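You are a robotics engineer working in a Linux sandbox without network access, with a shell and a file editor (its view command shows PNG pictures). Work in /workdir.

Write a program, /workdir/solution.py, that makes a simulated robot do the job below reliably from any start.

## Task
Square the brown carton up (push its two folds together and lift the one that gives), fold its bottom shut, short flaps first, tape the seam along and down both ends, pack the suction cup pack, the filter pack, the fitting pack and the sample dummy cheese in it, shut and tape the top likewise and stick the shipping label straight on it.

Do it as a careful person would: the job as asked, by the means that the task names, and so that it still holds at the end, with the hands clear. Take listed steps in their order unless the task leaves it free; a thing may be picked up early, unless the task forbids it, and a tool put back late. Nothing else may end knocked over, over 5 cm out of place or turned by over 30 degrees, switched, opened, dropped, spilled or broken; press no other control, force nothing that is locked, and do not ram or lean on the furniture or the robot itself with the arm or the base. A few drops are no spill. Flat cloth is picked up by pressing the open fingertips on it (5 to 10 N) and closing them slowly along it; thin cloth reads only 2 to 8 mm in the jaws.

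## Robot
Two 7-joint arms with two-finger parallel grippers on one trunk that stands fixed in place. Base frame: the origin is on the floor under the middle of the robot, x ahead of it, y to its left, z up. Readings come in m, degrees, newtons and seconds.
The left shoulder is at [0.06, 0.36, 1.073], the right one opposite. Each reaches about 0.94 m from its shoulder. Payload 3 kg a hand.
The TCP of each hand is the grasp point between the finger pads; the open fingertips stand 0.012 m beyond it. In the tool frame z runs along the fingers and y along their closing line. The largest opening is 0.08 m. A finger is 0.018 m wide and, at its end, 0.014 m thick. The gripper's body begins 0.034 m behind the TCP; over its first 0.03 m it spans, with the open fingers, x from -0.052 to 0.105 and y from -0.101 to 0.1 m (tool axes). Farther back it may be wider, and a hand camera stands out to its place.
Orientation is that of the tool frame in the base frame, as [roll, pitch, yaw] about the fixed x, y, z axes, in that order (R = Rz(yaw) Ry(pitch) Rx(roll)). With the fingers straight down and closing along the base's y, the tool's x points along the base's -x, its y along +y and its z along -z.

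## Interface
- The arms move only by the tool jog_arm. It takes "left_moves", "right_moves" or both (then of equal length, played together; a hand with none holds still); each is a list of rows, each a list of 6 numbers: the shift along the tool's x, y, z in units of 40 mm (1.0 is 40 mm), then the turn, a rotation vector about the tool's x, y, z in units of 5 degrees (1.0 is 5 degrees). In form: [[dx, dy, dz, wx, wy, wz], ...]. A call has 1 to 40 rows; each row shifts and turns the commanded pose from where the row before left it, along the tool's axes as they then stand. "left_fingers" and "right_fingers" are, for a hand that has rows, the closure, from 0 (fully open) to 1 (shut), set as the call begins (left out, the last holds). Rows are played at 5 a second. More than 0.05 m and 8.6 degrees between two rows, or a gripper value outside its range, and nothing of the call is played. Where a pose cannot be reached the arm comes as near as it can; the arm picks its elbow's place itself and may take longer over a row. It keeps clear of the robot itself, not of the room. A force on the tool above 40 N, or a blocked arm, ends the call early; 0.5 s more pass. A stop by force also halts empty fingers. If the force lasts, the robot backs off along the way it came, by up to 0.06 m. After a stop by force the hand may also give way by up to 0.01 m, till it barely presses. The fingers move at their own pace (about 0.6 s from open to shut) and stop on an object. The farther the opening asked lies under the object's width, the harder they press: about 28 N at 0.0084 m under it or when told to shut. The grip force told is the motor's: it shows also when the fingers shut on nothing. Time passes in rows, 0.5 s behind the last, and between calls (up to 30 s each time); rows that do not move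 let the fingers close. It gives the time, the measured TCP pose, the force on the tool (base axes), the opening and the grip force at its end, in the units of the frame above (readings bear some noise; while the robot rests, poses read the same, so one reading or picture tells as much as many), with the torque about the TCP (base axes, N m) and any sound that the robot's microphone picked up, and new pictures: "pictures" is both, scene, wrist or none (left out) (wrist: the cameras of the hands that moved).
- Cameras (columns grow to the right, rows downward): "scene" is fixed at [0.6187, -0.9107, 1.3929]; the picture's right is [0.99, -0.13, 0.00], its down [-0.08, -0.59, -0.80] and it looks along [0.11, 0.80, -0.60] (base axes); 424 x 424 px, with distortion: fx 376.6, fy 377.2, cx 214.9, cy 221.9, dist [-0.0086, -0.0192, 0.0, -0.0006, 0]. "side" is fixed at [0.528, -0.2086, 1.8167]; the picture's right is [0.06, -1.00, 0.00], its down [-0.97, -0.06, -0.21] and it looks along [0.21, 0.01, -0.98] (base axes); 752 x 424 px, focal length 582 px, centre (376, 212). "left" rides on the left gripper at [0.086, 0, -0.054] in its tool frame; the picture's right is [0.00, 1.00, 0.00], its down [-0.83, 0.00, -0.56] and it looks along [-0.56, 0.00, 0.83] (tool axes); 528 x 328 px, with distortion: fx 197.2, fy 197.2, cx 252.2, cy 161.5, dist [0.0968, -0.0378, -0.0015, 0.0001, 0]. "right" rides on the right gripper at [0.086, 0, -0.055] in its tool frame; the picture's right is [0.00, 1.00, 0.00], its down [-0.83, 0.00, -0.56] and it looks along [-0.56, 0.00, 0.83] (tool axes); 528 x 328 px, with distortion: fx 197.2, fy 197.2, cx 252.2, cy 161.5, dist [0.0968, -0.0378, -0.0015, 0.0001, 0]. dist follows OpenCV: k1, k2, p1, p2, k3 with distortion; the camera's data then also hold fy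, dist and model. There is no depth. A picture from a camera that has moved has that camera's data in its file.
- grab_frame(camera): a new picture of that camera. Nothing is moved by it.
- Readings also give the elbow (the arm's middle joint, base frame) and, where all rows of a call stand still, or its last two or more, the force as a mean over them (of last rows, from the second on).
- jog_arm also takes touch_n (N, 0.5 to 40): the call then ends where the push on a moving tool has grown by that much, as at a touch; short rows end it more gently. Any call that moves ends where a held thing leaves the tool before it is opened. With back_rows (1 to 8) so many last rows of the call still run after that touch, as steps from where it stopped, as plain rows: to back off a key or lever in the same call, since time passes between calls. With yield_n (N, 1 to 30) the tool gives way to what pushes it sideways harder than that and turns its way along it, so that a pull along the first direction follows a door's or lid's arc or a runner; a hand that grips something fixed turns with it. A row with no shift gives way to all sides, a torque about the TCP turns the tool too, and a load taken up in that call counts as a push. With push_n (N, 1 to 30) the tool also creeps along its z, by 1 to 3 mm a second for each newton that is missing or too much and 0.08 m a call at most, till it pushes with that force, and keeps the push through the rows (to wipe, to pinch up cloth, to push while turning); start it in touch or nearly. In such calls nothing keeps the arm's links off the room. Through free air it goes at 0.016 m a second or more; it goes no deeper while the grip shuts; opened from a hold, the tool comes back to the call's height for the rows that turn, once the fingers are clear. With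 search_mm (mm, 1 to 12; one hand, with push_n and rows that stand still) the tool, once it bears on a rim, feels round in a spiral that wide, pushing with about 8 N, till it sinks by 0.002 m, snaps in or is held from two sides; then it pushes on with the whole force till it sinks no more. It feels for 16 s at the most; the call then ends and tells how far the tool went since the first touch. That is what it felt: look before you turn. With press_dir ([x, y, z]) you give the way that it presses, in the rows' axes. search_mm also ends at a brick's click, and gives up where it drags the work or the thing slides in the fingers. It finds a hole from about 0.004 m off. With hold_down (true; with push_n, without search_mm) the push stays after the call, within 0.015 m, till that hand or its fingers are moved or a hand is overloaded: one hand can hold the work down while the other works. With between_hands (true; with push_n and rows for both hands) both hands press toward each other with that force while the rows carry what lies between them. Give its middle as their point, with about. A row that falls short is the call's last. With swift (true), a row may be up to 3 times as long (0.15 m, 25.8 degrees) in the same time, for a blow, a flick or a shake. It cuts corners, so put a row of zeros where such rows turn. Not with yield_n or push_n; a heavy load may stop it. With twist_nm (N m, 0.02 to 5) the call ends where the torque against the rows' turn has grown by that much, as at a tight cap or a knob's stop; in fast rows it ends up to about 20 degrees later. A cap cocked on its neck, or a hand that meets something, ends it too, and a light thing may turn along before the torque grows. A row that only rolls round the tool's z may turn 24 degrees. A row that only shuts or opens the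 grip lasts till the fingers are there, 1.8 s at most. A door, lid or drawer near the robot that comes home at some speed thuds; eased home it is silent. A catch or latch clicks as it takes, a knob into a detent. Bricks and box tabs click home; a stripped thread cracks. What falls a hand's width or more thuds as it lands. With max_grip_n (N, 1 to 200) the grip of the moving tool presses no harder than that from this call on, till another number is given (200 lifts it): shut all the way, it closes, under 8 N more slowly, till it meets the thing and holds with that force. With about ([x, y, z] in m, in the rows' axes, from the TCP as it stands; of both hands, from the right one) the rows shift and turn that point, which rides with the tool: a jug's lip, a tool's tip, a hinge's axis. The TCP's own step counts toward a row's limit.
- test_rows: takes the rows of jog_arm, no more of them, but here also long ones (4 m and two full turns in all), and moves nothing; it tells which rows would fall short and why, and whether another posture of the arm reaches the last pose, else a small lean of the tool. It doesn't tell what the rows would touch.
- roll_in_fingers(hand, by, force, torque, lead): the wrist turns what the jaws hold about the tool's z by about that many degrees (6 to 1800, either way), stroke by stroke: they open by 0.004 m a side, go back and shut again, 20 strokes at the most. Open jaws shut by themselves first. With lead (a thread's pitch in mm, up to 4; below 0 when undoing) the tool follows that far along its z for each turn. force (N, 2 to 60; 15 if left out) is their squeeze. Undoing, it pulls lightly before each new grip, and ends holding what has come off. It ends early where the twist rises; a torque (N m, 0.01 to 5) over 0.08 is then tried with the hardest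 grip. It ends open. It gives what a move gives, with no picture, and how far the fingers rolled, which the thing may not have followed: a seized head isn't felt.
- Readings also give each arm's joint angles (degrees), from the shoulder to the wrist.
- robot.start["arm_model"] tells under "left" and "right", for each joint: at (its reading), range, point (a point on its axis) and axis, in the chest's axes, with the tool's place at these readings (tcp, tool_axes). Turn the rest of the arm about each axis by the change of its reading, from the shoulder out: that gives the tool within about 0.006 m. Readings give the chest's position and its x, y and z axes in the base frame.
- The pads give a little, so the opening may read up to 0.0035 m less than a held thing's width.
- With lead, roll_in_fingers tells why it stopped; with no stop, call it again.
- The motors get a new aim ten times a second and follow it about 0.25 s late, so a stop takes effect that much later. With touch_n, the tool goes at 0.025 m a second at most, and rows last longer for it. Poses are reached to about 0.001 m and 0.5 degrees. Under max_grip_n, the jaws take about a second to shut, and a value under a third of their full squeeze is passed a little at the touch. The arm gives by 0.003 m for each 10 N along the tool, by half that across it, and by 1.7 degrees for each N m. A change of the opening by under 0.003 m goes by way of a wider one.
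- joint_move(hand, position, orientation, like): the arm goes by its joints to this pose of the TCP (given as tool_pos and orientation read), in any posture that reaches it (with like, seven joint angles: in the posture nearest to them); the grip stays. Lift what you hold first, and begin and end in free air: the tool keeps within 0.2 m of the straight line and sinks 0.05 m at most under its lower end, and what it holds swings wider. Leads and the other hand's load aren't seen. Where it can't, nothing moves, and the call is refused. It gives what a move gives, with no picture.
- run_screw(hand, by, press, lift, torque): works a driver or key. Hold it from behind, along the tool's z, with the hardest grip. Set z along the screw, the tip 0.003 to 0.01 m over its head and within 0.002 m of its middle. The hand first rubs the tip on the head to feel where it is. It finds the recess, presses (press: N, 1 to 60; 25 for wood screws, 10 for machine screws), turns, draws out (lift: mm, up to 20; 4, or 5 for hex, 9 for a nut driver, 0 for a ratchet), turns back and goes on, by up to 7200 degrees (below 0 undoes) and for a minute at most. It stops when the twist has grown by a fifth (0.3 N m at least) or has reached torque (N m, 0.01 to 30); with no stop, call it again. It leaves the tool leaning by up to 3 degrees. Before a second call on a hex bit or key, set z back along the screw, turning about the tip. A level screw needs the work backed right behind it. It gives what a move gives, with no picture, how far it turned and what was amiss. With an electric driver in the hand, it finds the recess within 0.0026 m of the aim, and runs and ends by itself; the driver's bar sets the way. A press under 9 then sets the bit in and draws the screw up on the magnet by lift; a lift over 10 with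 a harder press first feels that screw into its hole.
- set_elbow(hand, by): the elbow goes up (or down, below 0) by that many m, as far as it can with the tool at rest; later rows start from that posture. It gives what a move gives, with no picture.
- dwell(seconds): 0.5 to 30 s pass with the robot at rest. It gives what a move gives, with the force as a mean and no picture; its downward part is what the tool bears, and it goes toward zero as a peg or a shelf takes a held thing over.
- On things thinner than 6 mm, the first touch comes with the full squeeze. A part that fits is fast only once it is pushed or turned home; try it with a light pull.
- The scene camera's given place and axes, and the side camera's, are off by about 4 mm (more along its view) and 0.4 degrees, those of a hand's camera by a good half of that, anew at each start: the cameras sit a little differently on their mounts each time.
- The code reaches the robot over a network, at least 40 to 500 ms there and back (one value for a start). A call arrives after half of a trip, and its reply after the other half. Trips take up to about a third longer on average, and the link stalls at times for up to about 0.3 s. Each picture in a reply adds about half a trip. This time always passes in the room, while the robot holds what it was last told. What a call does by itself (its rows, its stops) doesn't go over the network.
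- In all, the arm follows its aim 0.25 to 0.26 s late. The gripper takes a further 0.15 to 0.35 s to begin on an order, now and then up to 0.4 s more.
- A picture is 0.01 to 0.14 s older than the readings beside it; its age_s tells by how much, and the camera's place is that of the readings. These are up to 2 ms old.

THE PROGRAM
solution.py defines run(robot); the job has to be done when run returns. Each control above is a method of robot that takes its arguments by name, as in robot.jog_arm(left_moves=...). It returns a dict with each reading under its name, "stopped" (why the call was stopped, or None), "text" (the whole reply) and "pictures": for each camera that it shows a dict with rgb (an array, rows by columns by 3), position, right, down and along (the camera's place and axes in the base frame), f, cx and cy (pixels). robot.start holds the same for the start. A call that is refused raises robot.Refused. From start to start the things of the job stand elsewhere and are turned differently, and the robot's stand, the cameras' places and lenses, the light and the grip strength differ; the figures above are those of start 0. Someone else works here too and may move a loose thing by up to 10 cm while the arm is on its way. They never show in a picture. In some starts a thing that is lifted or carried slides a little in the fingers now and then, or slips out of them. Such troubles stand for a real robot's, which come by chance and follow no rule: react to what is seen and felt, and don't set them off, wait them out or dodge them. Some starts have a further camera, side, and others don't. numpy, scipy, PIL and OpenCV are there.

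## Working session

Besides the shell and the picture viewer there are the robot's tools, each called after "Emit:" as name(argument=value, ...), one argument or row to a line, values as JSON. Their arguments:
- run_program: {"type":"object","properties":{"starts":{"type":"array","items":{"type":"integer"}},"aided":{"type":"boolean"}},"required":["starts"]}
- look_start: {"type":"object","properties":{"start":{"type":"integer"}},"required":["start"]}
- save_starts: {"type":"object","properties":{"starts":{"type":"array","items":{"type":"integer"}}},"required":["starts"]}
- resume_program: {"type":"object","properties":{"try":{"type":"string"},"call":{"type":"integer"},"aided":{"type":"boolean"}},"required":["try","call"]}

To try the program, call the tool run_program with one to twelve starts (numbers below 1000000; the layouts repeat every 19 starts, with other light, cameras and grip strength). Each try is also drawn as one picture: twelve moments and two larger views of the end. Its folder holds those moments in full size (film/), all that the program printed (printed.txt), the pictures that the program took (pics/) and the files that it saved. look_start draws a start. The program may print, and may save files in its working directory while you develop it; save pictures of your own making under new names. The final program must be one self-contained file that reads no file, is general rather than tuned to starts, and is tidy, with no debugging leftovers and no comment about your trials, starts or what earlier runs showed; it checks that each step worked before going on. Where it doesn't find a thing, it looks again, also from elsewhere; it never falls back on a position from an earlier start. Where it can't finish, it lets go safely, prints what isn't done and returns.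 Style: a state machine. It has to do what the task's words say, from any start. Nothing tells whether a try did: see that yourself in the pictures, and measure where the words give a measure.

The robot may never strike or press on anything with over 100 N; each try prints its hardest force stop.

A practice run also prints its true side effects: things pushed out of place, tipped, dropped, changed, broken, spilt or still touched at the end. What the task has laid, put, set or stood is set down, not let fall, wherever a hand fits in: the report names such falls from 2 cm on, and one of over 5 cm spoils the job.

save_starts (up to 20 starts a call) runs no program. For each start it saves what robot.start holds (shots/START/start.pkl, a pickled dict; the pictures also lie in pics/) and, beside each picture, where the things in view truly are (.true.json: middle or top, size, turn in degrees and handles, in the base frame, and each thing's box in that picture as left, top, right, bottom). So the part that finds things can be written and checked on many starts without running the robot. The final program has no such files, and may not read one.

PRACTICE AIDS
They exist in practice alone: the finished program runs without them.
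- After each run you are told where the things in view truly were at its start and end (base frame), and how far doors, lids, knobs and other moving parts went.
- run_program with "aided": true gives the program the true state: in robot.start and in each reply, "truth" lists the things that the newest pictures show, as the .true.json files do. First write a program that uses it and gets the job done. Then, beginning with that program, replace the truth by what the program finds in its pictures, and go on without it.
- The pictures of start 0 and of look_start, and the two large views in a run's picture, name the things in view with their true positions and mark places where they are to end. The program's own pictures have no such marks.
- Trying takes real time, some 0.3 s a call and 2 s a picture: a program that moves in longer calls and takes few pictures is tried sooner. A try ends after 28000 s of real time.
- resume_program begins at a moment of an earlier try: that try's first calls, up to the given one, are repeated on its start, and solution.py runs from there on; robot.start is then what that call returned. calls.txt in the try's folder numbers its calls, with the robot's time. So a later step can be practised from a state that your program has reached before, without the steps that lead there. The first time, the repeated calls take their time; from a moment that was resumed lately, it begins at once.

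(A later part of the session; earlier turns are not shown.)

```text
truly, at the start (base frame, m): brown carton middle [0.695, -0.123, 0.742], turned -72.0 degrees; suction cup pack middle [0.607, 0.221, 0.758], turned -87.0 degrees; brown carton inside top [0.655, -0.136, 0.818], turned -72.0 degrees; filter pack middle [0.799, 0.219, 0.76], turned -42.0 degrees; fitting pack middle [0.73, 0.109, 0.754], turned -4.0 degrees; sample dummy cheese middle [0.602, 0.067, 0.758], turned -93.0 degrees; shipping label middle [0.907, 0.152, 0.815], turned -114.0 degrees; brown carton back bottom flap middle [0.659, -0.292, 0.751], turned to 0.0 degrees (shut 90.0, open 0.0); brown carton front bottom flap middle [0.613, -0.15, 0.742], turned to 0.0 degrees (shut 90.0, open 0.0); brown carton back wall middle [0.741, -0.265, 0.751], turned to 178.0 degrees (shut 90.0, open 0.0); brown carton left bottom flap middle [0.607, -0.12, 0.748], turned to 0.0 degrees (shut 90.0, open 0.0); brown carton left wall middle [0.685, -0.094, 0.748], turned to 2.0 degrees (shut 90.0, open 0.0); blue tape gun middle [0.757, -0.485, 0.769], turned 17.0 degrees; brown carton back top flap middle [0.823, -0.238, 0.751], turned to 0.0 degrees (shut 90.0, open 0.0); brown carton front top flap middle [0.777, -0.096, 0.742], turned to 0.0 degrees (shut 90.0, open 0.0); brown carton left top flap middle [0.764, -0.069, 0.748], turned to 0.0 degrees (shut 90.0, open 0.0)
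truly, at the end (base frame, m): brown carton middle [0.692, -0.267, 0.79], turned 178.0 degrees; suction cup pack middle [0.741, -0.188, 0.765], turned 178.0 degrees; brown carton inside top [0.694, -0.19, 0.748], turned 178.0 degrees; filter pack middle [0.65, -0.186, 0.767], turned -2.0 degrees; fitting pack middle [0.655, -0.187, 0.801], turned 178.0 degrees; sample dummy cheese middle [0.732, -0.193, 0.801], turned -35.0 degrees; shipping label middle [0.691, -0.219, 0.84], turned -92.0 degrees; blue tape gun middle [0.756, -0.485, 0.769], turned 17.0 degrees; label feeder middle [0.931, 0.142, 0.777], turned -114.0 degrees; brown carton back top flap middle [0.692, -0.151, 0.838], turned to 90.0 degrees (shut 90.0, open 0.0); brown carton back wall middle [0.693, -0.113, 0.79], turned to 91.4 degrees (shut 90.0, open 0.0); small round dummy cheese middle [0.718, -0.882, 0.771], turned -69.0 degrees; small round dummy cheese middle [0.801, -0.882, 0.771], turned 153.0 degrees; brown carton front top flap middle [0.693, -0.229, 0.838], turned to 90.1 degrees (shut 90.0, open 0.0)
truly, parts that move: brown carton back bottom flap turns from 90 (shut) to 0 (open) degrees: 0 at the start, -109.6 to 90.3 on the way, 90 at the end; brown carton front bottom flap turns from 90 (shut) to 0 (open) degrees: 0 at the start, -109.3 to 90.3 on the way, 90 at the end; brown carton back wall turns from 90 (shut) to 0 (open) degrees: 178 at the start, 45.6 to 178 on the way, 91.4 at the end; brown carton left bottom flap turns from 90 (shut) to 0 (open) degrees: 0 at the start, -4.3 to 108.1 on the way, 89.7 at the end; brown carton left wall turns from 90 (shut) to 0 (open) degrees: 2 at the start, 2 to 134.4 on the way, 88.6 at the end; brown carton back top flap turns from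 90 (shut) to 0 (open) degrees: 0 at the start, -108.8 to 90.3 on the way, 90 at the end; brown carton front top flap turns from 90 (shut) to 0 (open) degrees: 0 at the start, -108.2 to 90.3 on the way, 90.1 at the end; brown carton left top flap turns from 90 (shut) to 0 (open) degrees: 0 at the start, 0 to 97.7 on the way, 89.8 at the end
square_up: a hand met something on its way in
pack: the left hand's jaws read 0.000 m instead of 0.042 m
The job is done.

start 143: the program ran to its end; ended at 1041 s after 405 calls; force stops 0; side effects: none; picture: runs/066_start143/film.png
truly, at the start (base frame, m): brown carton middle [0.691, -0.274, 0.742], turned -76.0 degrees; suction cup pack middle [0.808, 0.021, 0.758], turned -81.0 degrees; brown carton inside top [0.65, -0.284, 0.818], turned -76.0 degrees; filter pack middle [0.668, -0.082, 0.76], turned 155.0 degrees; fitting pack middle [0.733, 0.198, 0.754], turned -6.0 degrees; sample dummy cheese middle [0.707, -0.002, 0.758], turned 12.0 degrees; shipping label middle [0.92, -0.097, 0.815], turned -50.0 degrees; brown carton front bottom flap middle [0.607, -0.294, 0.742], turned to 0.0 degrees (shut 90.0, open 0.0); brown carton left bottom flap middle [0.604, -0.264, 0.748], turned to 0.0 degrees (shut 90.0, open 0.0); brown carton back bottom flap middle [0.643, -0.44, 0.751], turned to 0.0 degrees (shut 90.0, open 0.0); brown carton left wall middle [0.684, -0.245, 0.748], turned to 2.0 degrees (shut 90.0, open 0.0); brown carton back wall middle [0.727, -0.42, 0.751], turned to 178.0 degrees (shut 90.0, open 0.0); brown carton left top flap middle [0.764, -0.225, 0.748], turned to 0.0 degrees (shut 90.0, open 0.0); brown carton front top flap middle [0.775, -0.254, 0.742], turned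 to 0.0 degrees (shut 90.0, open 0.0); brown carton back top flap middle [0.81, -0.399, 0.751], turned to 0.0 degrees (shut 90.0, open 0.0)
truly, at the end (base frame, m): brown carton middle [0.691, -0.06, 0.79], turned 179.0 degrees; suction cup pack middle [0.74, 0.019, 0.765], turned 179.0 degrees; brown carton inside top [0.691, 0.017, 0.748], turned 179.0 degrees; filter pack middle [0.654, 0.021, 0.767], turned 1.0 degrees; fitting pack middle [0.646, 0.017, 0.801], turned -180.0 degrees; sample dummy cheese middle [0.727, 0.017, 0.801], turned 64.0 degrees; shipping label middle [0.679, -0.011, 0.84], turned -91.0 degrees; blue tape gun middle [0.783, -0.703, 0.769], turned 17.0 degrees; brown carton back top flap middle [0.686, 0.056, 0.838], turned to 89.9 degrees (shut 90.0, open 0.0); brown carton back wall middle [0.686, 0.094, 0.79], turned to 92.5 degrees (shut 90.0, open 0.0)
truly, parts that move: brown carton front bottom flap turns from 90 (shut) to 0 (open) degrees: 0 at the start, -109.1 to 90.3 on the way, 90 at the end; brown carton left bottom flap turns from 90 (shut) to 0 (open) degrees: 0 at the start, -5.3 to 107.7 on the way, 89.7 at the end; brown carton back bottom flap turns from 90 (shut) to 0 (open) degrees: 0 at the start, -109.1 to 90.3 on the way, 90 at the end; brown carton left wall turns from 90 (shut) to 0 (open) degrees: 2 at the start, 2 to 133.7 on the way, 87.5 at the end; brown carton back wall turns from 90 (shut) to 0 (open) degrees: 178 at the start, 46.3 to 178 on the way, 92.5 at the end; brown carton left top flap turns from 90 (shut) to 0 (open) degrees: 0 at the start, 0 to 96.3 on the way, 89.8 at the end; brown carton front top flap turns from 90 (shut) to 0 (open) degrees: 0 at the start, -108 to 90.3 on the way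, 90.1 at the end; brown carton back top flap turns from 90 (shut) to 0 (open) degrees: 0 at the start, -108.4 to 90.3 on the way, 89.9 at the end
The job is done.

start 144: the program ran to its end; ended at 753 s after 321 calls; force stops 0; side effects: none; picture: runs/066_start144/film.png
truly, at the start (base frame, m): brown carton middle [0.686, -0.232, 0.742], turned -72.0 degrees; suction cup pack middle [0.782, 0.138, 0.758], turned 78.0 degrees; brown carton inside top [0.646, -0.246, 0.818], turned -72.0 degrees; filter pack middle [0.713, -0.043, 0.76], turned 80.0 degrees; fitting pack middle [0.865, -0.016, 0.754], turned 12.0 degrees; sample dummy cheese middle [0.652, 0.159, 0.758], turned -41.0 degrees; shipping label middle [0.891, 0.094, 0.815], turned -93.0 degrees; brown carton left bottom flap middle [0.599, -0.23, 0.748], turned to 0.0 degrees (shut 90.0, open 0.0); label feeder middle [0.916, 0.093, 0.777], turned -93.0 degrees; brown carton front bottom flap middle [0.604, -0.26, 0.742], turned to 0.0 degrees (shut 90.0, open 0.0); brown carton left wall middle [0.677, -0.204, 0.748], turned to 2.0 degrees (shut 90.0, open 0.0); brown carton back bottom flap middle [0.652, -0.402, 0.751], turned to 0.0 degrees (shut 90.0, open 0.0); brown carton right bottom flap middle [0.665, -0.429, 0.744], turned to -0.0 degrees (shut 90.0, open 0.0); brown carton left top flap middle [0.755, -0.178, 0.748], turned to 0.0 degrees (shut 90.0, open 0.0); brown carton back wall middle [0.734, -0.375, 0.751], turned to 178.0 degrees (shut 90.0, open 0.0); brown carton front top flap middle [0.768, -0.205, 0.742], turned to 0.0 degrees (shut 90.0, open 0.0)
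truly, at the end (base frame, m): brown carton middle [0.697, -0.29, 0.79], turned 180.0 degrees; suction cup pack middle [0.733, 0.136, 0.758], turned 74.0 degrees; brown carton inside top [0.697, -0.213, 0.748], turned 180.0 degrees; filter pack middle [0.697, 0.035, 0.76], turned 117.0 degrees; fitting pack middle [0.601, 0.06, 0.754], turned 5.0 degrees; sample dummy cheese middle [0.58, 0.21, 0.758], turned -37.0 degrees; shipping label middle [0.891, 0.094, 0.815], turned -93.0 degrees; blue tape gun middle [0.768, -0.61, 0.769], turned -11.0 degrees; brown carton front top flap middle [0.697, -0.321, 0.86], turned to -54.6 degrees (shut 90.0, open 0.0); brown carton back top flap middle [0.692, -0.105, 0.86], turned to -54.0 degrees (shut 90.0, open 0.0); label feeder middle [0.917, 0.093, 0.777], turned -93.0 degrees; brown carton back wall middle [0.692, -0.136, 0.79], turned to 91.9 degrees (shut 90.0, open 0.0); brown carton right top flap middle [0.588, -0.213, 0.872], turned to -0.0 degrees (shut 90.0, open 0.0)
truly, parts that move: brown carton left bottom flap turns from 90 (shut) to 0 (open) degrees: 0 at the start, -4.3 to 107.6 on the way, 89.8 at the end; brown carton front bottom flap turns from 90 (shut) to 0 (open) degrees: 0 at the start, -110.9 to 90.3 on the way, 90.1 at the end; brown carton left wall turns from 90 (shut) to 0 (open) degrees: 2 at the start, 2 to 135 on the way, 88.1 at the end; brown carton back bottom flap turns from 90 (shut) to 0 (open) degrees: 0 at the start, -110.5 to 90.3 on the way, 90.1 at the end; brown carton right bottom flap turns from 90 (shut) to 0 (open) degrees: -0 at the start, -1.4 to 109.6 on the way, 89.8 at the end; brown carton left top flap turns from 90 (shut) to 0 (open) degrees: 0 at the start, 0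 to 0 on the way, 0 at the end; brown carton back wall turns from 90 (shut) to 0 (open) degrees: 178 at the start, 45 to 178 on the way, 91.9 at the end; brown carton front top flap turns from 90 (shut) to 0 (open) degrees: 0 at the start, -109.1 to 1.3 on the way, -54.6 at the end
fold_short_flaps: stopped in row 11 (left hand): the arm was blocked (arm near the other arm); the commanded pose is now the measured one
pack: a hand met something on its way in
pack: a hand met something on its way in
pack: a hand met something on its way in
pack: a hand met something on its way in
pack: a hand met something on its way in
pack: a hand met something on its way in
pack: a hand met something on its way in
pack: a hand met something on its way in
pack: a hand met something on its way in
Not done: pack the suction cup pack; pack the filter pack; pack the fitting pack; pack the sample dummy cheese; shut and tape its top; stick the label on

start 145: the program ran to its end; ended at 1030 s after 423 calls; force stops 1, the hardest at 40 N; side effects: sp label is still touched; picture: runs/066_start145/film.png
truly, at the start (base frame, m): brown carton middle [0.641, -0.248, 0.742], turned -76.0 degrees; suction cup pack middle [0.665, 0.19, 0.758], turned 158.0 degrees; brown carton inside top [0.601, -0.258, 0.818], turned -76.0 degrees; filter pack middle [0.655, -0.025, 0.76], turned -115.0 degrees; fitting pack middle [0.665, 0.095, 0.754], turned -35.0 degrees; sample dummy cheese middle [0.743, -0.059, 0.758], turned 159.0 degrees; shipping label middle [0.868, -0.027, 0.815], turned -95.0 degrees; brown carton left bottom flap middle [0.554, -0.238, 0.748], turned to 0.0 degrees (shut 90.0, open 0.0); brown carton front bottom flap middle [0.558, -0.269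, 0.742], turned to 0.0 degrees (shut 90.0, open 0.0); brown carton left wall middle [0.634, -0.219, 0.748], turned to 2.0 degrees (shut 90.0, open 0.0); brown carton back bottom flap middle [0.593, -0.414, 0.751], turned to 0.0 degrees (shut 90.0, open 0.0); brown carton back wall middle [0.677, -0.394, 0.751], turned to 178.0 degrees (shut 90.0, open 0.0); brown carton left top flap middle [0.714, -0.199, 0.748], turned to 0.0 degrees (shut 90.0, open 0.0); brown carton front top flap middle [0.725, -0.227, 0.742], turned to 0.0 degrees (shut 90.0, open 0.0)
truly, at the end (base frame, m): brown carton middle [0.698, -0.304, 0.79], turned -180.0 degrees; suction cup pack middle [0.743, -0.225, 0.765], turned 0.0 degrees; brown carton inside top [0.698, -0.227, 0.748], turned -180.0 degrees; filter pack middle [0.664, -0.225, 0.767], turned 180.0 degrees; fitting pack middle [0.649, -0.223, 0.801], turned 0.0 degrees; sample dummy cheese middle [0.735, -0.229, 0.801], turned -146.0 degrees; shipping label middle [0.655, 0.209, 1.055], turned 0.0 degrees; blue tape gun middle [0.752, -0.626, 0.769], turned -15.0 degrees; brown carton front top flap middle [0.698, -0.266, 0.838], turned to 90.1 degrees (shut 90.0, open 0.0); label feeder middle [0.893, -0.029, 0.777], turned -95.0 degrees; brown carton back wall middle [0.692, -0.15, 0.79], turned to 92.2 degrees (shut 90.0, open 0.0); brown carton back top flap middle [0.692, -0.188, 0.838], turned to 90.1 degrees (shut 90.0, open 0.0)
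truly, parts that move: brown carton left bottom flap turns from 90 (shut) to 0 (open) degrees: 0 at the start, -6.7 to 107.5 on the way, 89.7 at the end; brown carton front bottom flap turns from 90 (shut) to 0 (open) degrees: 0 at the start, -108.7 to 90.3 on the way, 90 at the end; brown carton left wall turns from 90 (shut) to 0 (open) degrees: 2 at the start, 2 to 134.7 on the way, 87.8 at the end; brown carton back bottom flap turns from 90 (shut) to 0 (open) degrees: 0 at the start, -107.9 to 90.3 on the way, 90 at the end; brown carton back wall turns from 90 (shut) to 0 (open) degrees: 178 at the start, 45.3 to 178 on the way, 92.2 at the end; brown carton left top flap turns from 90 (shut) to 0 (open) degrees: 0 at the start, 0 to 98.8 on the way, 89.8 at the end; brown carton front top flap turns from 90 (shut) to 0 (open) degrees: 0 at the start, -109.9 to 90.3 on the way, 90.1 at the end; brown carton back top flap turns from 90 (shut) to 0 (open) degrees: 0 at the start, -111.5 to 90.3 on the way, 90.1 at the end
clear_room: the left hand's jaws read 0.000 m instead of 0.042 m
square_up: stopped in row 6 (right hand): the force on the tool passed its limit at 40 N (the readings are from after the stop); the commanded pose is now the measured one
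pack: stopped in row 4 (right hand): the held thing left the tool; the commanded pose is now the measured one
check_label: the label is not to be seen straight on the carton
Not done: stick the label on

start 146: the program ran to its end; ended at 1039 s after 385 calls; force stops 0; side effects: none; picture: runs/066_start146/film.png
truly, at the start (base frame, m): brown carton middle [0.671, -0.153, 0.742], turned -91.0 degrees; suction cup pack middle [0.651, 0.006, 0.758], turned 170.0 degrees; brown carton inside top [0.629, -0.152, 0.818], turned -91.0 degrees; filter pack middle [0.663, 0.101, 0.76], turned 3.0 degrees; fitting pack middle [0.707, 0.178, 0.754], turned -33.0 degrees; sample dummy cheese middle [0.82, 0.076, 0.758], turned 52.0 degrees; shipping label middle [0.898, 0.204, 0.815], turned -73.0 degrees; brown carton back bottom flap middle [0.581, -0.301, 0.751], turned to 0.0 degrees (shut 90.0, open 0.0); brown carton right bottom flap middle [0.584, -0.331, 0.744], turned to -0.0 degrees (shut 90.0, open 0.0); brown carton front bottom flap middle [0.585, -0.151, 0.742], turned to 0.0 degrees (shut 90.0, open 0.0); brown carton left bottom flap middle [0.589, -0.121, 0.748], turned to 0.0 degrees (shut 90.0, open 0.0); brown carton back wall middle [0.667, -0.303, 0.751], turned to 178.0 degrees (shut 90.0, open 0.0); brown carton right wall middle [0.667, -0.333, 0.744], turned to 2.0 degrees (shut 90.0, open 0.0); brown carton left wall middle [0.672, -0.123, 0.748], turned to 2.0 degrees (shut 90.0, open 0.0); brown carton back top flap middle [0.754, -0.305, 0.751], turned to 0.0 degrees (shut 90.0, open 0.0); brown carton right top flap middle [0.749, -0.335, 0.744], turned to -0.0 degrees (shut 90.0, open 0.0)
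truly, at the end (base frame, m): brown carton middle [0.697, -0.288, 0.79], turned -180.0 degrees; suction cup pack middle [0.745, -0.209, 0.765], turned 179.0 degrees; brown carton inside top [0.697, -0.211, 0.748], turned -180.0 degrees; filter pack middle [0.656, -0.209, 0.767], turned 179.0 degrees; fitting pack middle [0.652, -0.214, 0.801], turned 0.0 degrees; sample dummy cheese middle [0.733, -0.211, 0.801], turned 89.0 degrees; shipping label middle [0.687, -0.239, 0.84], turned -90.0 degrees; blue tape gun middle [0.834, -0.549, 0.769], turned -7.0 degrees; label feeder middle [0.923, 0.211, 0.777], turned -74.0 degrees; small round dummy cheese middle [0.718, -0.882, 0.771], turned -69.0 degrees; brown carton front top flap middle [0.697, -0.249, 0.838], turned to 90.1 degrees (shut 90.0, open 0.0); brown carton back top flap middle [0.691, -0.172, 0.838], turned to 90.0 degrees (shut 90.0, open 0.0); brown carton back wall middle [0.691, -0.134, 0.79], turned to 92.4 degrees (shut 90.0, open 0.0); small round dummy cheese middle [0.801, -0.882, 0.771], turned 153.0 degrees
truly, parts that move: brown carton back bottom flap turns from 90 (shut) to 0 (open) degrees: 0 at the start, -108 to 90.3 on the way, 90 at the end; brown carton right bottom flap turns from 90 (shut) to 0 (open) degrees: -0 at the start, -1.9 to 110.7 on the way, 89.7 at the end; brown carton front bottom flap turns from 90 (shut) to 0 (open) degrees: 0 at the start, -109 to 90.3 on the way, 90 at the end; brown carton left bottom flap turns from 90 (shut) to 0 (open) degrees: 0 at the start, -5.3 to 109.2 on the way, 89.7 at the end; brown carton back wall turns from 90 (shut) to 0 (open) degrees: 178 at the start, 45.8 to 178 on the way, 92.4 at the end; brown carton right wall turns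 from 90 (shut) to 0 (open) degrees: 2 at the start, 2 to 134.2 on the way, 87.6 at the end; brown carton left wall turns from 90 (shut) to 0 (open) degrees: 2 at the start, 2 to 134.2 on the way, 87.6 at the end; brown carton back top flap turns from 90 (shut) to 0 (open) degrees: 0 at the start, -108.6 to 90.3 on the way, 90 at the end
The job is done.

start 147: the program ran to its end; ended at 962 s after 392 calls; force stops 0; side effects: none; picture: runs/066_start147/film.png
truly, at the start (base frame, m): brown carton middle [0.771, -0.292, 0.742], turned -80.0 degrees; suction cup pack middle [0.606, 0.098, 0.758], turned 118.0 degrees; brown carton inside top [0.73, -0.299, 0.818], turned -80.0 degrees; filter pack middle [0.666, -0.034, 0.76], turned 58.0 degrees; fitting pack middle [0.809, -0.08, 0.754], turned -12.0 degrees; sample dummy cheese middle [0.725, 0.052, 0.758], turned 159.0 degrees; shipping label middle [0.916, 0.072, 0.815], turned -99.0 degrees; brown carton left bottom flap middle [0.685, -0.277, 0.748], turned to 0.0 degrees (shut 90.0, open 0.0); brown carton front bottom flap middle [0.686, -0.307, 0.742], turned to 0.0 degrees (shut 90.0, open 0.0); brown carton back bottom flap middle [0.713, -0.454, 0.751], turned to 0.0 degrees (shut 90.0, open 0.0); brown carton right bottom flap middle [0.722, -0.483, 0.744], turned to -0.0 degrees (shut 90.0, open 0.0); brown carton left wall middle [0.766, -0.262, 0.748], turned to 2.0 degrees (shut 90.0, open 0.0); brown carton back wall middle [0.798, -0.439, 0.751], turned to 178.0 degrees (shut 90.0, open 0.0); brown carton right wall middle [0.803, -0.469, 0.744], turned to 2.0 degrees (shut 90.0, open 0.0)
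truly, at the end (base frame, m): brown carton middle [0.696, -0.285, 0.79], turned 179.0 degrees; suction cup pack middle [0.742, -0.208, 0.765], turned -1.0 degrees; brown carton inside top [0.697, -0.208, 0.748], turned 179.0 degrees; filter pack middle [0.654, -0.205, 0.767], turned -1.0 degrees; fitting pack middle [0.653, -0.207, 0.801], turned 0.0 degrees; sample dummy cheese middle [0.732, -0.209, 0.801], turned -153.0 degrees; shipping label middle [0.687, -0.237, 0.84], turned -91.0 degrees; blue tape gun middle [0.856, -0.647, 0.769], turned -9.0 degrees; brown carton back top flap middle [0.693, -0.169, 0.838], turned to 90.0 degrees (shut 90.0, open 0.0); brown carton back wall middle [0.693, -0.131, 0.79], turned to 91.8 degrees (shut 90.0, open 0.0); label feeder middle [0.942, 0.068, 0.777], turned -99.0 degrees; brown carton front top flap middle [0.696, -0.246, 0.838], turned to 90.1 degrees (shut 90.0, open 0.0)
truly, parts that move: brown carton left bottom flap turns from 90 (shut) to 0 (open) degrees: 0 at the start, -5.2 to 108.8 on the way, 89.7 at the end; brown carton front bottom flap turns from 90 (shut) to 0 (open) degrees: 0 at the start, -106.6 to 90.3 on the way, 90 at the end; brown carton back bottom flap turns from 90 (shut) to 0 (open) degrees: 0 at the start, -110.5 to 90.3 on the way, 90 at the end; brown carton right bottom flap turns from 90 (shut) to 0 (open) degrees: -0 at the start, -2 to 108.5 on the way, 89.7 at the end; brown carton left wall turns from 90 (shut) to 0 (open) degrees: 2 at the start, 2 to 135 on the way, 88.2 at the end; brown carton back wall turns from 90 (shut) to 0 (open) degrees: 178 at the start, 45 to 178 on the way, 91.8 at the end; brown carton right wall turns from 90 (shut) to 0 (open) degrees: 2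 at the start, 2 to 135 on the way, 88.2 at the end; brown carton right top flap turns from 90 (shut) to 0 (open) degrees: -0 at the start, -0 to 95.2 on the way, 89.8 at the end
pack: the right hand's jaws read 0.000 m instead of 0.050 m
The job is done.

start 148: the program ran to its end; ended at 903 s after 370 calls; force stops 0; side effects: none; picture: runs/066_start148/film.png
truly, at the start (base frame, m): brown carton middle [0.764, -0.224, 0.742], turned -88.0 degrees; suction cup pack middle [0.646, -0.058, 0.758], turned 93.0 degrees; brown carton inside top [0.722, -0.226, 0.818], turned -88.0 degrees; filter pack middle [0.608, 0.171, 0.76], turned -109.0 degrees; fitting pack middle [0.691, 0.106, 0.754], turned -179.0 degrees; sample dummy cheese middle [0.827, 0.176, 0.758], turned -112.0 degrees; shipping label middle [0.902, 0.055, 0.815], turned -105.0 degrees; brown carton back bottom flap middle [0.683, -0.378, 0.751], turned to 0.0 degrees (shut 90.0, open 0.0); brown carton front bottom flap middle [0.677, -0.228, 0.742], turned to 0.0 degrees (shut 90.0, open 0.0); brown carton left bottom flap middle [0.68, -0.198, 0.748], turned to 0.0 degrees (shut 90.0, open 0.0); brown carton right bottom flap middle [0.689, -0.408, 0.744], turned to -0.0 degrees (shut 90.0, open 0.0); brown carton back wall middle [0.77, -0.374, 0.751], turned to 178.0 degrees (shut 90.0, open 0.0); brown carton left wall middle [0.762, -0.194, 0.748], turned to 2.0 degrees (shut 90.0, open 0.0); brown carton right wall middle [0.771, -0.405, 0.744], turned to 2.0 degrees (shut 90.0, open 0.0); brown carton left top flap middle [0.845, -0.191, 0.748], turned to 0.0 degrees (shut 90.0, open 0.0); brown carton back top flap middle [0.856, -0.371, 0.751], turned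 to 0.0 degrees (shut 90.0, open 0.0)
truly, at the end (base frame, m): brown carton middle [0.699, -0.291, 0.79], turned 178.0 degrees; suction cup pack middle [0.75, -0.211, 0.765], turned 179.0 degrees; brown carton inside top [0.701, -0.214, 0.748], turned 178.0 degrees; filter pack middle [0.663, -0.212, 0.767], turned -2.0 degrees; fitting pack middle [0.661, -0.21, 0.801], turned -2.0 degrees; sample dummy cheese middle [0.74, -0.216, 0.801], turned -151.0 degrees; shipping label middle [0.693, -0.243, 0.84], turned -93.0 degrees; blue tape gun middle [0.795, -0.565, 0.769], turned -2.0 degrees; brown carton front top flap middle [0.7, -0.253, 0.838], turned to 90.1 degrees (shut 90.0, open 0.0); label feeder middle [0.927, 0.048, 0.777], turned -105.0 degrees; brown carton back wall middle [0.699, -0.137, 0.79], turned to 91.6 degrees (shut 90.0, open 0.0); brown carton back top flap middle [0.698, -0.176, 0.838], turned to 90.1 degrees (shut 90.0, open 0.0)
truly, parts that move: brown carton back bottom flap turns from 90 (shut) to 0 (open) degrees: 0 at the start, -107.9 to 90.3 on the way, 90 at the end; brown carton front bottom flap turns from 90 (shut) to 0 (open) degrees: 0 at the start, -110.2 to 90.3 on the way, 90 at the end; brown carton left bottom flap turns from 90 (shut) to 0 (open) degrees: 0 at the start, -5.7 to 110.1 on the way, 89.7 at the end; brown carton right bottom flap turns from 90 (shut) to 0 (open) degrees: -0 at the start, -1.8 to 112 on the way, 89.7 at the end; brown carton back wall turns from 90 (shut) to 0 (open) degrees: 178 at the start, 45 to 178 on the way, 91.6 at the end; brown carton left wall turns from 90 (shut) to 0 (open) degrees: 2 at the start, 2 to 135 on the way, 88.4 at the end; brown carton right wall turns from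 90 (shut) to 0 (open) degrees: 2 at the start, 2 to 135 on the way, 88.4 at the end; brown carton left top flap turns from 90 (shut) to 0 (open) degrees: 0 at the start, 0 to 100 on the way, 89.8 at the end
The job is done.

start 149: the program ran to its end; ended at 1047 s after 411 calls; force stops 0; side effects: none; picture: runs/066_start149/film.png
truly, at the start (base frame, m): suction cup pack middle [0.696, 0.247, 0.758], turned -66.0 degrees; brown carton inside top [0.7, -0.203, 0.818], turned -118.0 degrees; filter pack middle [0.811, -0.056, 0.76], turned -48.0 degrees; fitting pack middle [0.693, -0.03, 0.754], turned 65.0 degrees; sample dummy cheese middle [0.776, 0.063, 0.758], turned -62.0 degrees; shipping label middle [0.869, 0.128, 0.815], turned -101.0 degrees; brown carton back bottom flap middle [0.592, -0.315, 0.751], turned to 0.0 degrees (shut 90.0, open 0.0); brown carton right bottom flap middle [0.581, -0.344, 0.744], turned to -0.0 degrees (shut 90.0, open 0.0); brown carton back wall middle [0.668, -0.355, 0.751], turned to 178.0 degrees (shut 90.0, open 0.0); brown carton front bottom flap middle [0.661, -0.182, 0.742], turned to 0.0 degrees (shut 90.0, open 0.0); brown carton left bottom flap middle [0.679, -0.158, 0.748], turned to 0.0 degrees (shut 90.0, open 0.0); brown carton left wall middle [0.752, -0.196, 0.748], turned to 2.0 degrees (shut 90.0, open 0.0); brown carton back top flap middle [0.745, -0.395, 0.751], turned to 0.0 degrees (shut 90.0, open 0.0); brown carton front top flap middle [0.814, -0.263, 0.742], turned to 0.0 degrees (shut 90.0, open 0.0); brown carton left top flap middle [0.825, -0.234, 0.748], turned to 0.0 degrees (shut 90.0, open 0.0); label feeder middle [0.894, 0.123, 0.777], turned -101.0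 degrees
truly, at the end (base frame, m): brown carton middle [0.694, -0.285, 0.79], turned 180.0 degrees; suction cup pack middle [0.742, -0.206, 0.765], turned 179.0 degrees; brown carton inside top [0.694, -0.209, 0.748], turned 180.0 degrees; filter pack middle [0.652, -0.206, 0.767], turned 0.0 degrees; fitting pack middle [0.65, -0.206, 0.801], turned 0.0 degrees; sample dummy cheese middle [0.73, -0.209, 0.801], turned -99.0 degrees; shipping label middle [0.687, -0.238, 0.84], turned -90.0 degrees; blue tape gun middle [0.743, -0.679, 0.769], turned 24.0 degrees; label feeder middle [0.894, 0.123, 0.777], turned -101.0 degrees; brown carton back top flap middle [0.689, -0.17, 0.838], turned to 90.0 degrees (shut 90.0, open 0.0); brown carton back wall middle [0.689, -0.132, 0.79], turned to 92.1 degrees (shut 90.0, open 0.0); brown carton front top flap middle [0.694, -0.247, 0.838], turned to 90.1 degrees (shut 90.0, open 0.0)
truly, parts that move: brown carton back bottom flap turns from 90 (shut) to 0 (open) degrees: 0 at the start, -108.5 to 90.3 on the way, 90 at the end; brown carton right bottom flap turns from 90 (shut) to 0 (open) degrees: -0 at the start, -1.3 to 109.6 on the way, 89.7 at the end; brown carton back wall turns from 90 (shut) to 0 (open) degrees: 178 at the start, 46.1 to 178 on the way, 92.1 at the end; brown carton front bottom flap turns from 90 (shut) to 0 (open) degrees: 0 at the start, -109.4 to 90.3 on the way, 90 at the end; brown carton left bottom flap turns from 90 (shut) to 0 (open) degrees: 0 at the start, -5.2 to 108 on the way, 89.7 at the end; brown carton left wall turns from 90 (shut) to 0 (open) degrees: 2 at the start, 2 to 133.9 on the way, 87.9 at the end; brown carton back top flap turns from 90 (shut) to 0 (open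) degrees: 0 at the start, -108.2 to 90.3 on the way, 90 at the end; brown carton front top flap turns from 90 (shut) to 0 (open) degrees: 0 at the start, -109.5 to 90.3 on the way, 90.1 at the end
The job is done.

start 150: the program ran to its end; ended at 1141 s after 497 calls; force stops 0; side effects: none; picture: runs/066_start150/film.png
truly, at the start (base frame, m): brown carton middle [0.681, -0.142, 0.742], turned -52.0 degrees; suction cup pack middle [0.679, 0.108, 0.758], turned -149.0 degrees; brown carton inside top [0.648, -0.168, 0.818], turned -52.0 degrees; filter pack middle [0.581, 0.072, 0.76], turned -57.0 degrees; fitting pack middle [0.727, 0.279, 0.754], turned 126.0 degrees; sample dummy cheese middle [0.794, 0.072, 0.758], turned -120.0 degrees; shipping label middle [0.921, 0.101, 0.815], turned -82.0 degrees; brown carton front bottom flap middle [0.613, -0.195, 0.742], turned to 0.0 degrees (shut 90.0, open 0.0); brown carton left bottom flap middle [0.598, -0.169, 0.748], turned to 0.0 degrees (shut 90.0, open 0.0); brown carton back bottom flap middle [0.705, -0.314, 0.751], turned to 0.0 degrees (shut 90.0, open 0.0); brown carton left wall middle [0.663, -0.119, 0.748], turned to 2.0 degrees (shut 90.0, open 0.0); brown carton back wall middle [0.773, -0.261, 0.751], turned to 178.0 degrees (shut 90.0, open 0.0); brown carton right bottom flap middle [0.726, -0.335, 0.744], turned to -0.0 degrees (shut 90.0, open 0.0); brown carton left top flap middle [0.728, -0.068, 0.748], turned to 0.0 degrees (shut 90.0, open 0.0); brown carton front top flap middle [0.75, -0.09, 0.742], turned to 0.0 degrees (shut 90.0, open 0.0); brown carton back top flap middle [0.841, -0.208, 0.751], turned to 0.0 degrees (shut 90.0, open 0.0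)
truly, at the end (base frame, m): brown carton middle [0.697, -0.289, 0.79], turned 180.0 degrees; suction cup pack middle [0.744, -0.212, 0.765], turned 179.0 degrees; brown carton inside top [0.697, -0.212, 0.748], turned 180.0 degrees; filter pack middle [0.655, -0.211, 0.767], turned 0.0 degrees; fitting pack middle [0.65, -0.212, 0.801], turned -179.0 degrees; sample dummy cheese middle [0.731, -0.213, 0.801], turned -127.0 degrees; shipping label middle [0.69, -0.242, 0.84], turned -90.0 degrees; blue tape gun middle [0.805, -0.514, 0.769], turned 31.0 degrees; label feeder middle [0.947, 0.104, 0.777], turned -82.0 degrees; small round dummy cheese middle [0.718, -0.882, 0.771], turned -69.0 degrees; brown carton front top flap middle [0.697, -0.251, 0.838], turned to 90.1 degrees (shut 90.0, open 0.0); brown carton back top flap middle [0.691, -0.174, 0.838], turned to 90.0 degrees (shut 90.0, open 0.0); brown carton back wall middle [0.691, -0.135, 0.79], turned to 92.5 degrees (shut 90.0, open 0.0); small round dummy cheese middle [0.801, -0.882, 0.771], turned 153.0 degrees
truly, parts that move: brown carton front bottom flap turns from 90 (shut) to 0 (open) degrees: 0 at the start, -109.5 to 90.3 on the way, 90 at the end; brown carton left bottom flap turns from 90 (shut) to 0 (open) degrees: 0 at the start, -4.4 to 106.7 on the way, 89.7 at the end; brown carton back bottom flap turns from 90 (shut) to 0 (open) degrees: 0 at the start, -107.9 to 90.3 on the way, 90 at the end; brown carton left wall turns from 90 (shut) to 0 (open) degrees: 2 at the start, 2 to 132.7 on the way, 87.5 at the end; brown carton back wall turns from 90 (shut) to 0 (open) degrees: 178 at the start, 47.3 to 178 on the way, 92.5 at the end; brown carton right bottom flap turns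 from 90 (shut) to 0 (open) degrees: -0 at the start, -2 to 108.1 on the way, 89.7 at the end; brown carton left top flap turns from 90 (shut) to 0 (open) degrees: 0 at the start, 0 to 97.1 on the way, 89.8 at the end; brown carton front top flap turns from 90 (shut) to 0 (open) degrees: 0 at the start, -109.4 to 90.3 on the way, 90.1 at the end
return_gun: stopped in row 18 (right hand): the held thing left the tool; the commanded pose is now the measured one
return_gun: stopped in row 10 (right hand): the held thing left the tool; the commanded pose is now the measured one
The job is done.
```

```bash
cd /workdir && cp solution.py solution_066.py && ls runs/066_start139 runs/066_start139/pics runs/066_start139/film | head -80; tail -70 runs/066_start139/calls.txt | tr '\n' ';'
```

```text
runs/066_start139:
calls.txt
film
film.png
pics
printed.txt
solution.py

runs/066_start139/film:
00_0s.png
01_31s.png
02_57s.png
03_78s.png
04_103s.png
05_145s.png
06_190s.png
07_237s.png
08_295s.png
09_350s.png
10_440s.png
11_539s.png

runs/066_start139/pics:
000_left.json
000_left.png
000_right.json
000_right.png
000_scene.json
000_scene.png
000_side.json
000_side.png
005_right.json
005_right.png
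006_left.json
006_left.png
008_right.json
008_right.png
016_left.json
016_left.png
019_left.json
019_left.png
032_left.json
032_left.png
035_left.json
035_left.png
044_left.json
044_left.png
048_right.json
048_right.png
057_right.json
057_right.png
081_right.json
081_right.png
096_right.json
096_right.png
135_right.json
135_right.png
137_right.json
137_right.png
144_left.json
144_left.png
147_left.json
147_left.png
207_right.json
207_right.png
209_right.json
209_right.png
127 358.7 s jog_arm;128 360.4 s jog_arm;129 362.5 s jog_arm;130 364.9 s jog_arm;131 367.0 s jog_arm;132 371.7 s jog_arm;133 373.5 s jog_arm;134 376.0 s jog_arm;135 378.7 s jog_arm;136 381.8 s jog_arm;137 385.2 s jog_arm;138 388.1 s jog_arm;139 390.8 s jog_arm;140 393.0 s jog_arm;141 395.3 s jog_arm;142 396.6 s jog_arm;143 398.0 s jog_arm;144 399.1 s jog_arm;145 401.2 s jog_arm;146 402.5 s jog_arm;147 403.9 s jog_arm;148 405.0 s jog_arm;149 407.3 s jog_arm;150 408.5 s jog_arm;151 409.8 s jog_arm;152 410.9 s jog_arm;153 413.1 s jog_arm;154 414.4 s jog_arm;155 415.7 s jog_arm;156 416.9 s jog_arm;157 419.2 s jog_arm;158 420.3 s jog_arm;159 421.4 s jog_arm;160 423.0 s jog_arm;161 424.9 s jog_arm;162 426.6 s jog_arm;163 431.0 s jog_arm;164 439.9 s jog_arm;165 445.2 s jog_arm;166 447.3 s jog_arm;167 449.2 s jog_arm;168 452.7 s jog_arm;169 453.1 s grab_frame;170 457.1 s jog_arm;171 457.5 s grab_frame;172 463.0 s jog_arm;173 466.3 s jog_arm;174 470.0 s jog_arm;175 472.1 s jog_arm;176 473.9 s jog_arm;177 478.2 s jog_arm;178 482.8 s jog_arm;179 486.1 s jog_arm;180 489.6 s jog_arm;181 491.7 s jog_arm;182 493.6 s jog_arm;183 497.9 s jog_arm;184 502.5 s jog_arm;185 505.8 s jog_arm;186 509.6 s jog_arm;187 511.7 s jog_arm;188 513.4 s jog_arm;189 517.7 s jog_arm;190 522.3 s jog_arm;191 525.6 s jog_arm;192 529.1 s jog_arm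;193 531.2 s jog_arm;194 533.0 s jog_arm;195 537.3 s jog_arm;196 539.0 s jog_arm;
```

View /workdir/runs/066_start139/film.png

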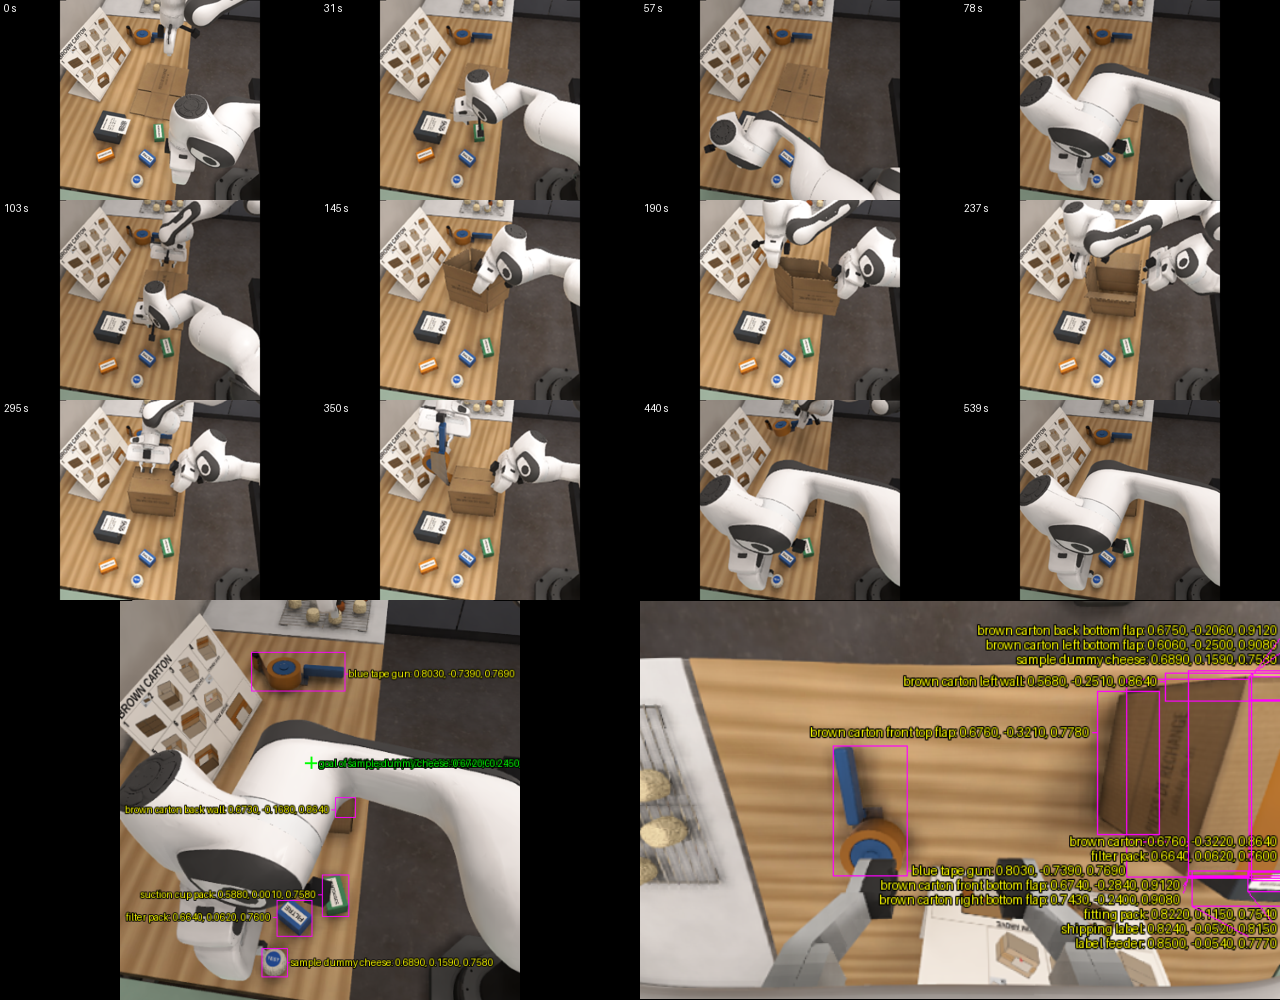

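```bash
cd /workdir && grep -n '    def \|^def \|^class ' src/p6_job.py | tr -s ' ' | tr '\n' ';'; cat src/dev1.py
```

```text
6:def resting(hand, beside=-0.2):;12:def on_flap(hinge, inward, fold, r, way, dip, face=1):;19:def on_long_flap(box, hand, a, fold, r, dip, face=1):;24:def long_flap_way(box, hand):;31:def on_short_flap(box, hand, fold, r):;37:def on_wall(box, hand, half, dip, roll=0.0):;44:def label_place(box):;49:def on_label(label, hand, a, h):;55:def on_handle(middle, to_head, side, tilt):;60:def on_lying_gun(gun, tilt=22):;64:def on_gun(roller, way, lean, tilt, length):;72:class Job:;115: def __init__(self, robot):;128: def run(self):;139: def done(self, step):;144: def recover(self, name):;164: def holds(self, hand):;167: def put_back(self, hand):;180: def open_and_rise(self, hand):;186: def see_again(self):;194: def travel(self, lf=None, rf=None, **goals):;203: def stand_by(self, *hands, beside=-0.2):;222: def reach_in(self, force=6, **goals):;228: def look(self, hand):;236: def look_from(self, hand, x, y, z=1.07, way=X):;241: def search(self, name, find, views, shots=()):;252: def on_table(self, x, y):;255: def see_item(self, item, shots=()):;260: def see_sheet(self, shots=()):;264: def see_gun(self):;273: def lies_ready(self, gun, spare=0.0):;278: def see_fallen_gun(self):;290: def see_label(self, shots=()):;294: def locate_box(self, shot):;303: def see_box(self, way=X):;314: def survey(self):;331: def feel_table(self, sheet):;340: def clear_room(self):;361: def hover(self, item, grip):;371: def pick(self, grip):;381: def travel_down(self, hand, pose, closure):;384: def check_grip(self):;389: def set_down(self, grip):;395: def shift_item(self, item, grip, goal, solids):;427: def lay_straight(self):;454: def square_up(self):;459: def axes(lean):;472: def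 both(shear, lift, left_lean, right_lean, shift):;495: def stand_up(self):;522: def check_card(self, hand):;526: def true_up(self):;537: def pinches(place, skew, lift=0.0):;542: def sheared(skew, lift=0.005):;562: def spread_flaps(self):;577: def fold_short_flaps(self):;602: def fold_left_flap(self):;617: def fold_right_flap(self):;628: def fold_down(self, hand, way):;635: def hold_flaps(self):;650: def see_seam(self):;661: def take_gun(self):;685: def roller(self, a, h, lean):;689: def roller_offset(self):;694: def roller_place(self):;700: def gun_beside(self, a):;705: def swing_gun(self, start, goal):;714: def roller_touch(self, a, h, lean, force):;720: def aim_gun(self):;742: def roll_on_end(self, end, height, first_push, turn=0):;759: def roll(self, stations):;767: def check_gun(self):;771: def tape_runs(self):;775: def tape_far_half(self):;787: def shift_hold(self):;800: def tape_near_half(self):;804: def cut_tape(self):;829: def return_gun(self):;856: def fetch_gun(self):;884: def shift_box(self, spot):;893: def push_gun(self, grip, way, force):;906: def turn_gun(self, gun, grip, goal, end):;926: def check_tape(self):;941: def squeeze(self, dip):;952: def turn_over(self):;956: def both(half, dip, roll=0.0, lift=0.0, homeward=0.0):;977: def berth(self, item):;991: def pack(self):;1025: def check_packed(self):;1042: def take_label(self):;1064: def push_aside(self, goal):;1072: def lay_label(self):;1096: def pin_label(self):;1112: def press_label(self):;1125: def check_label(self):;1134:def run(robot):;
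# ======== dev harness
import zlib
_orig_find=Pattern.find
def _logged_find(self,shots,centre,half,yaws=None):
    r=_orig_find(self,shots,centre,half,yaws)
    name={id(i.pattern):i.name for i in ITEMS}.get(id(self)) or {id(FLAT_CARTON):'brown carton',id(LABEL):'shipping label',id(STUCK_LABEL):'shipping label',id(LABEL_END):'label end'}.get(id(self))
    if name:
        t=TRUTH.get(name)
        if r is None: log('    find',name,'NONE')
        elif t:
            c=np.array(t['centre'])+(.075*heading(t['yaw']) if name=='brown carton' else 0)
            log('    find %s at %.3f %.3f yaw %.0f score %.2f err %.1f %.1f mm %.1f deg'%(name,*r.p[:2],r.yaw,r.score,*(1e3*(r.p-c)[:2]),wrap(r.yaw-t['yaw'],90)))
        else: log('    find %s at %.3f %.3f yaw %.0f score %.2f'%(name,*r.p[:2],r.yaw,r.score))
    return r
Pattern.find=_logged_find
def _wrap_tumbled(c):
    f=c.find_tumbled
    def g(self,*a):
        r=f(self,*a); t=TRUTH.get(self.name,{}); log('    tumbled',self.name,r and (r[0].p,round(r[0].yaw),round(r[0].score,2),r[1]),'| true',t.get('centre'),t.get('yaw'),t.get('tilt')); return r
    c.find_tumbled=g
_wrap_tumbled(Pack); _wrap_tumbled(Cheese)
_orig_gun=find_gun
def find_gun(shots,centre,half):
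    r=_orig_gun(shots,centre,half); t=TRUTH.get('blue tape gun')
    log('    find gun',r and (r.p,round(r.yaw,1),round(r.score,2)),t and (t.get('handles'),t['yaw'])); return r
_orig_fallen=GunModel.find
def _fallen(m,*a):
    r=_orig_fallen(m,*a); t=TRUTH.get('blue tape gun')
    log('    fallen gun',r and ('roll',r.p.round(3),'handle',(r.p+r.R@m.HANDLE).round(3),round(azimuth(r.R[:,0])),round(r.R[2,2])),t and (t.get('handles'),t['yaw'],t['tilt'])); return r
GunModel.find=_fallen
_orig_roller=find_roller
def find_roller(*a):
    r=_orig_roller(*a); t=SPY[0].fresh.get('blue tape gun'); log('    roller',r,'tilt',SPY[0].job.gun_tilt,t and t.get('tilt')); return r
def true_box(T,rim):
    f,b=T['brown carton'],T['brown carton back wall']; F,B=np.array(f['centre']),np.array(b['centre'])
    yaw=wrap(f['yaw'],180); d=(B-F)*np.sign(B[1]-F[1]); c=(F+B)/2
    if 'brown carton left wall' in T: skew=(T['brown carton left wall']['now']-90)*(1 if rim>.88 else -1)
    else: skew=azimuth(d)-90-yaw
    return Place(at_height(c,rim),float(yaw+0)),float(skew)
def flapstr(new):
    c=new.get('brown carton',{})
    return ' '.join([str(c.get('centre')),'yaw',str(c.get('yaw')),'tilt',str(c.get('tilt'))]+sorted(''.join(w[0] for w in k.split()[2:4])+'='+str(round(v['now'])) for k,v in new.items() if 'now' in v))
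_real_box=globals().get('find_box')
SPY=[None]
def find_box(shot,box,*a,**k):
    spy=SPY[0]; T=dict(spy.fresh)
    if AIDED_BOX and not('brown carton' in T and 'brown carton back wall' in T):
        spy.grab_frame(camera='scene'); T.update(spy.fresh)
    ok='brown carton' in T and 'brown carton back wall' in T
    t=true_box(T,box.p[2]) if ok else None
    if ok: log('    truebox %s yaw %.1f skew %.1f |'%(t[0].p,t[0].yaw,t[1]),flapstr(T))
    if AIDED_BOX: return t
    r=_real_box(shot,box,*a,**k); log('    box %s yaw %.1f skew %.1f score %.2f'%(r[0].p,r[0].yaw,r[1],r[0].score),*a[1:]); return r
DEBUG_ANGLES=True
_cover=tape_contrast
def tape_contrast(*a):
    r=_cover(*a); log('    tape cover',np.round(r if len(r)>2 else _cover(*a[:2],a[2]+[(a[2][0][0],-.046)]),2)); return r
_place=Job.roller_place
def _logged_place(self):
    r=_place(self); log('    rollerplace %.4f %.4f'%r); return r
Job.roller_place=_logged_place
_wait=Arms.wait
def _logged_wait(self,seconds):
    _wait(self,seconds)
    if TRUTH and DEBUG_ANGLES: angles(self)
Arms.wait=_logged_wait
def enc(x):
    if isinstance(x,Item): return ('#item',ITEMS.index(x))
    if isinstance(x,tuple) and hasattr(x,'_fields'): return ('#nt',type(x).__name__,[enc(v) for v in x])
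    if isinstance(x,Site): return ('#site',{k:enc(v) for k,v in x.__dict__.items() if k not in('arms','grid')})
    if isinstance(x,Counter): return ('#cnt',dict(x))
    if isinstance(x,dict): return ('#dict',[(enc(k),enc(v)) for k,v in x.items()])
    if isinstance(x,list): return [enc(v) for v in x]
    if isinstance(x,np.ndarray) and x.size>1000: return x.astype(np.float16)
    return x
def dec(x,job):
    if isinstance(x,tuple) and x and isinstance(x[0],str) and x[0].startswith('#'):
        if x[0]=='#item': return ITEMS[x[1]]
        if x[0]=='#nt': return globals()[x[1]](*[dec(v,job) for v in x[2]])
        if x[0]=='#cnt': return Counter(x[1])
        if x[0]=='#dict': return {dec(k,job):dec(v,job) for k,v in x[1]}
        s=Site.__new__(Site); s.__dict__={k:dec(v,job) for k,v in x[1].items()}; s.arms=job.arms; s.grid=level_grid((*s.MIDDLE,s.table),s.HALF,s.PITCH); return s
    if isinstance(x,list): return [dec(v,job) for v in x]
    if isinstance(x,np.ndarray) and x.dtype==np.float16: return x.astype(np.float32)
    return x
def run(robot):
    global BASE
    spy=SPY[0]=Spy(robot); names=[n for n in STATES]
    def wrapstate(n):
        f=getattr(Job,n)
        def g(self):
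            call=spy.n+BASE
            key=n+('_top' if self.upright else '')
            spy.job=self; spy.state=key
            log('STATE',key,'call',call,'t=%.0f'%self.arms.reply['time'],_time.strftime('%H:%M:%S',_time.gmtime()))
            d={k:enc(v) for k,v in self.__dict__.items() if k not in('robot','arms','survey')}
            open('state_%03d_%s.pkl'%(call,key),'wb').write(zlib.compress(pickle.dumps((n,call,d,enc(self.arms.aim)))))
            if key in STOP: return None
            try: return f(self)
            except (Setback,spy.Refused): raise
            except Exception: log('BUG',traceback.format_exc()); raise
        g.__name__=n; setattr(Job,n,g)
    for n in names: wrapstate(n)
    if RESUME:
        n,BASE,d,aim=pickle.loads(zlib.decompress(base64.b64decode(RESUME)))
        job=Job.__new__(Job); job.robot=spy
        if 'chest position' not in spy.start: spy.start['chest position']=[0,0,1.073]
        fresh=Job(spy); job.__dict__.update(fresh.__dict__); job.__dict__.update({k:dec(v,job) for k,v in d.items()}); job.arms.aim=dec(aim,job)
        job.survey=getattr(job,FIRST or n)
    else: job=Job(spy)
    try: job.run()
    except Exception: log(traceback.format_exc()); raise
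    log('END t=%.0f calls %d'%(job.arms.reply['time'],spy.n+BASE))
```

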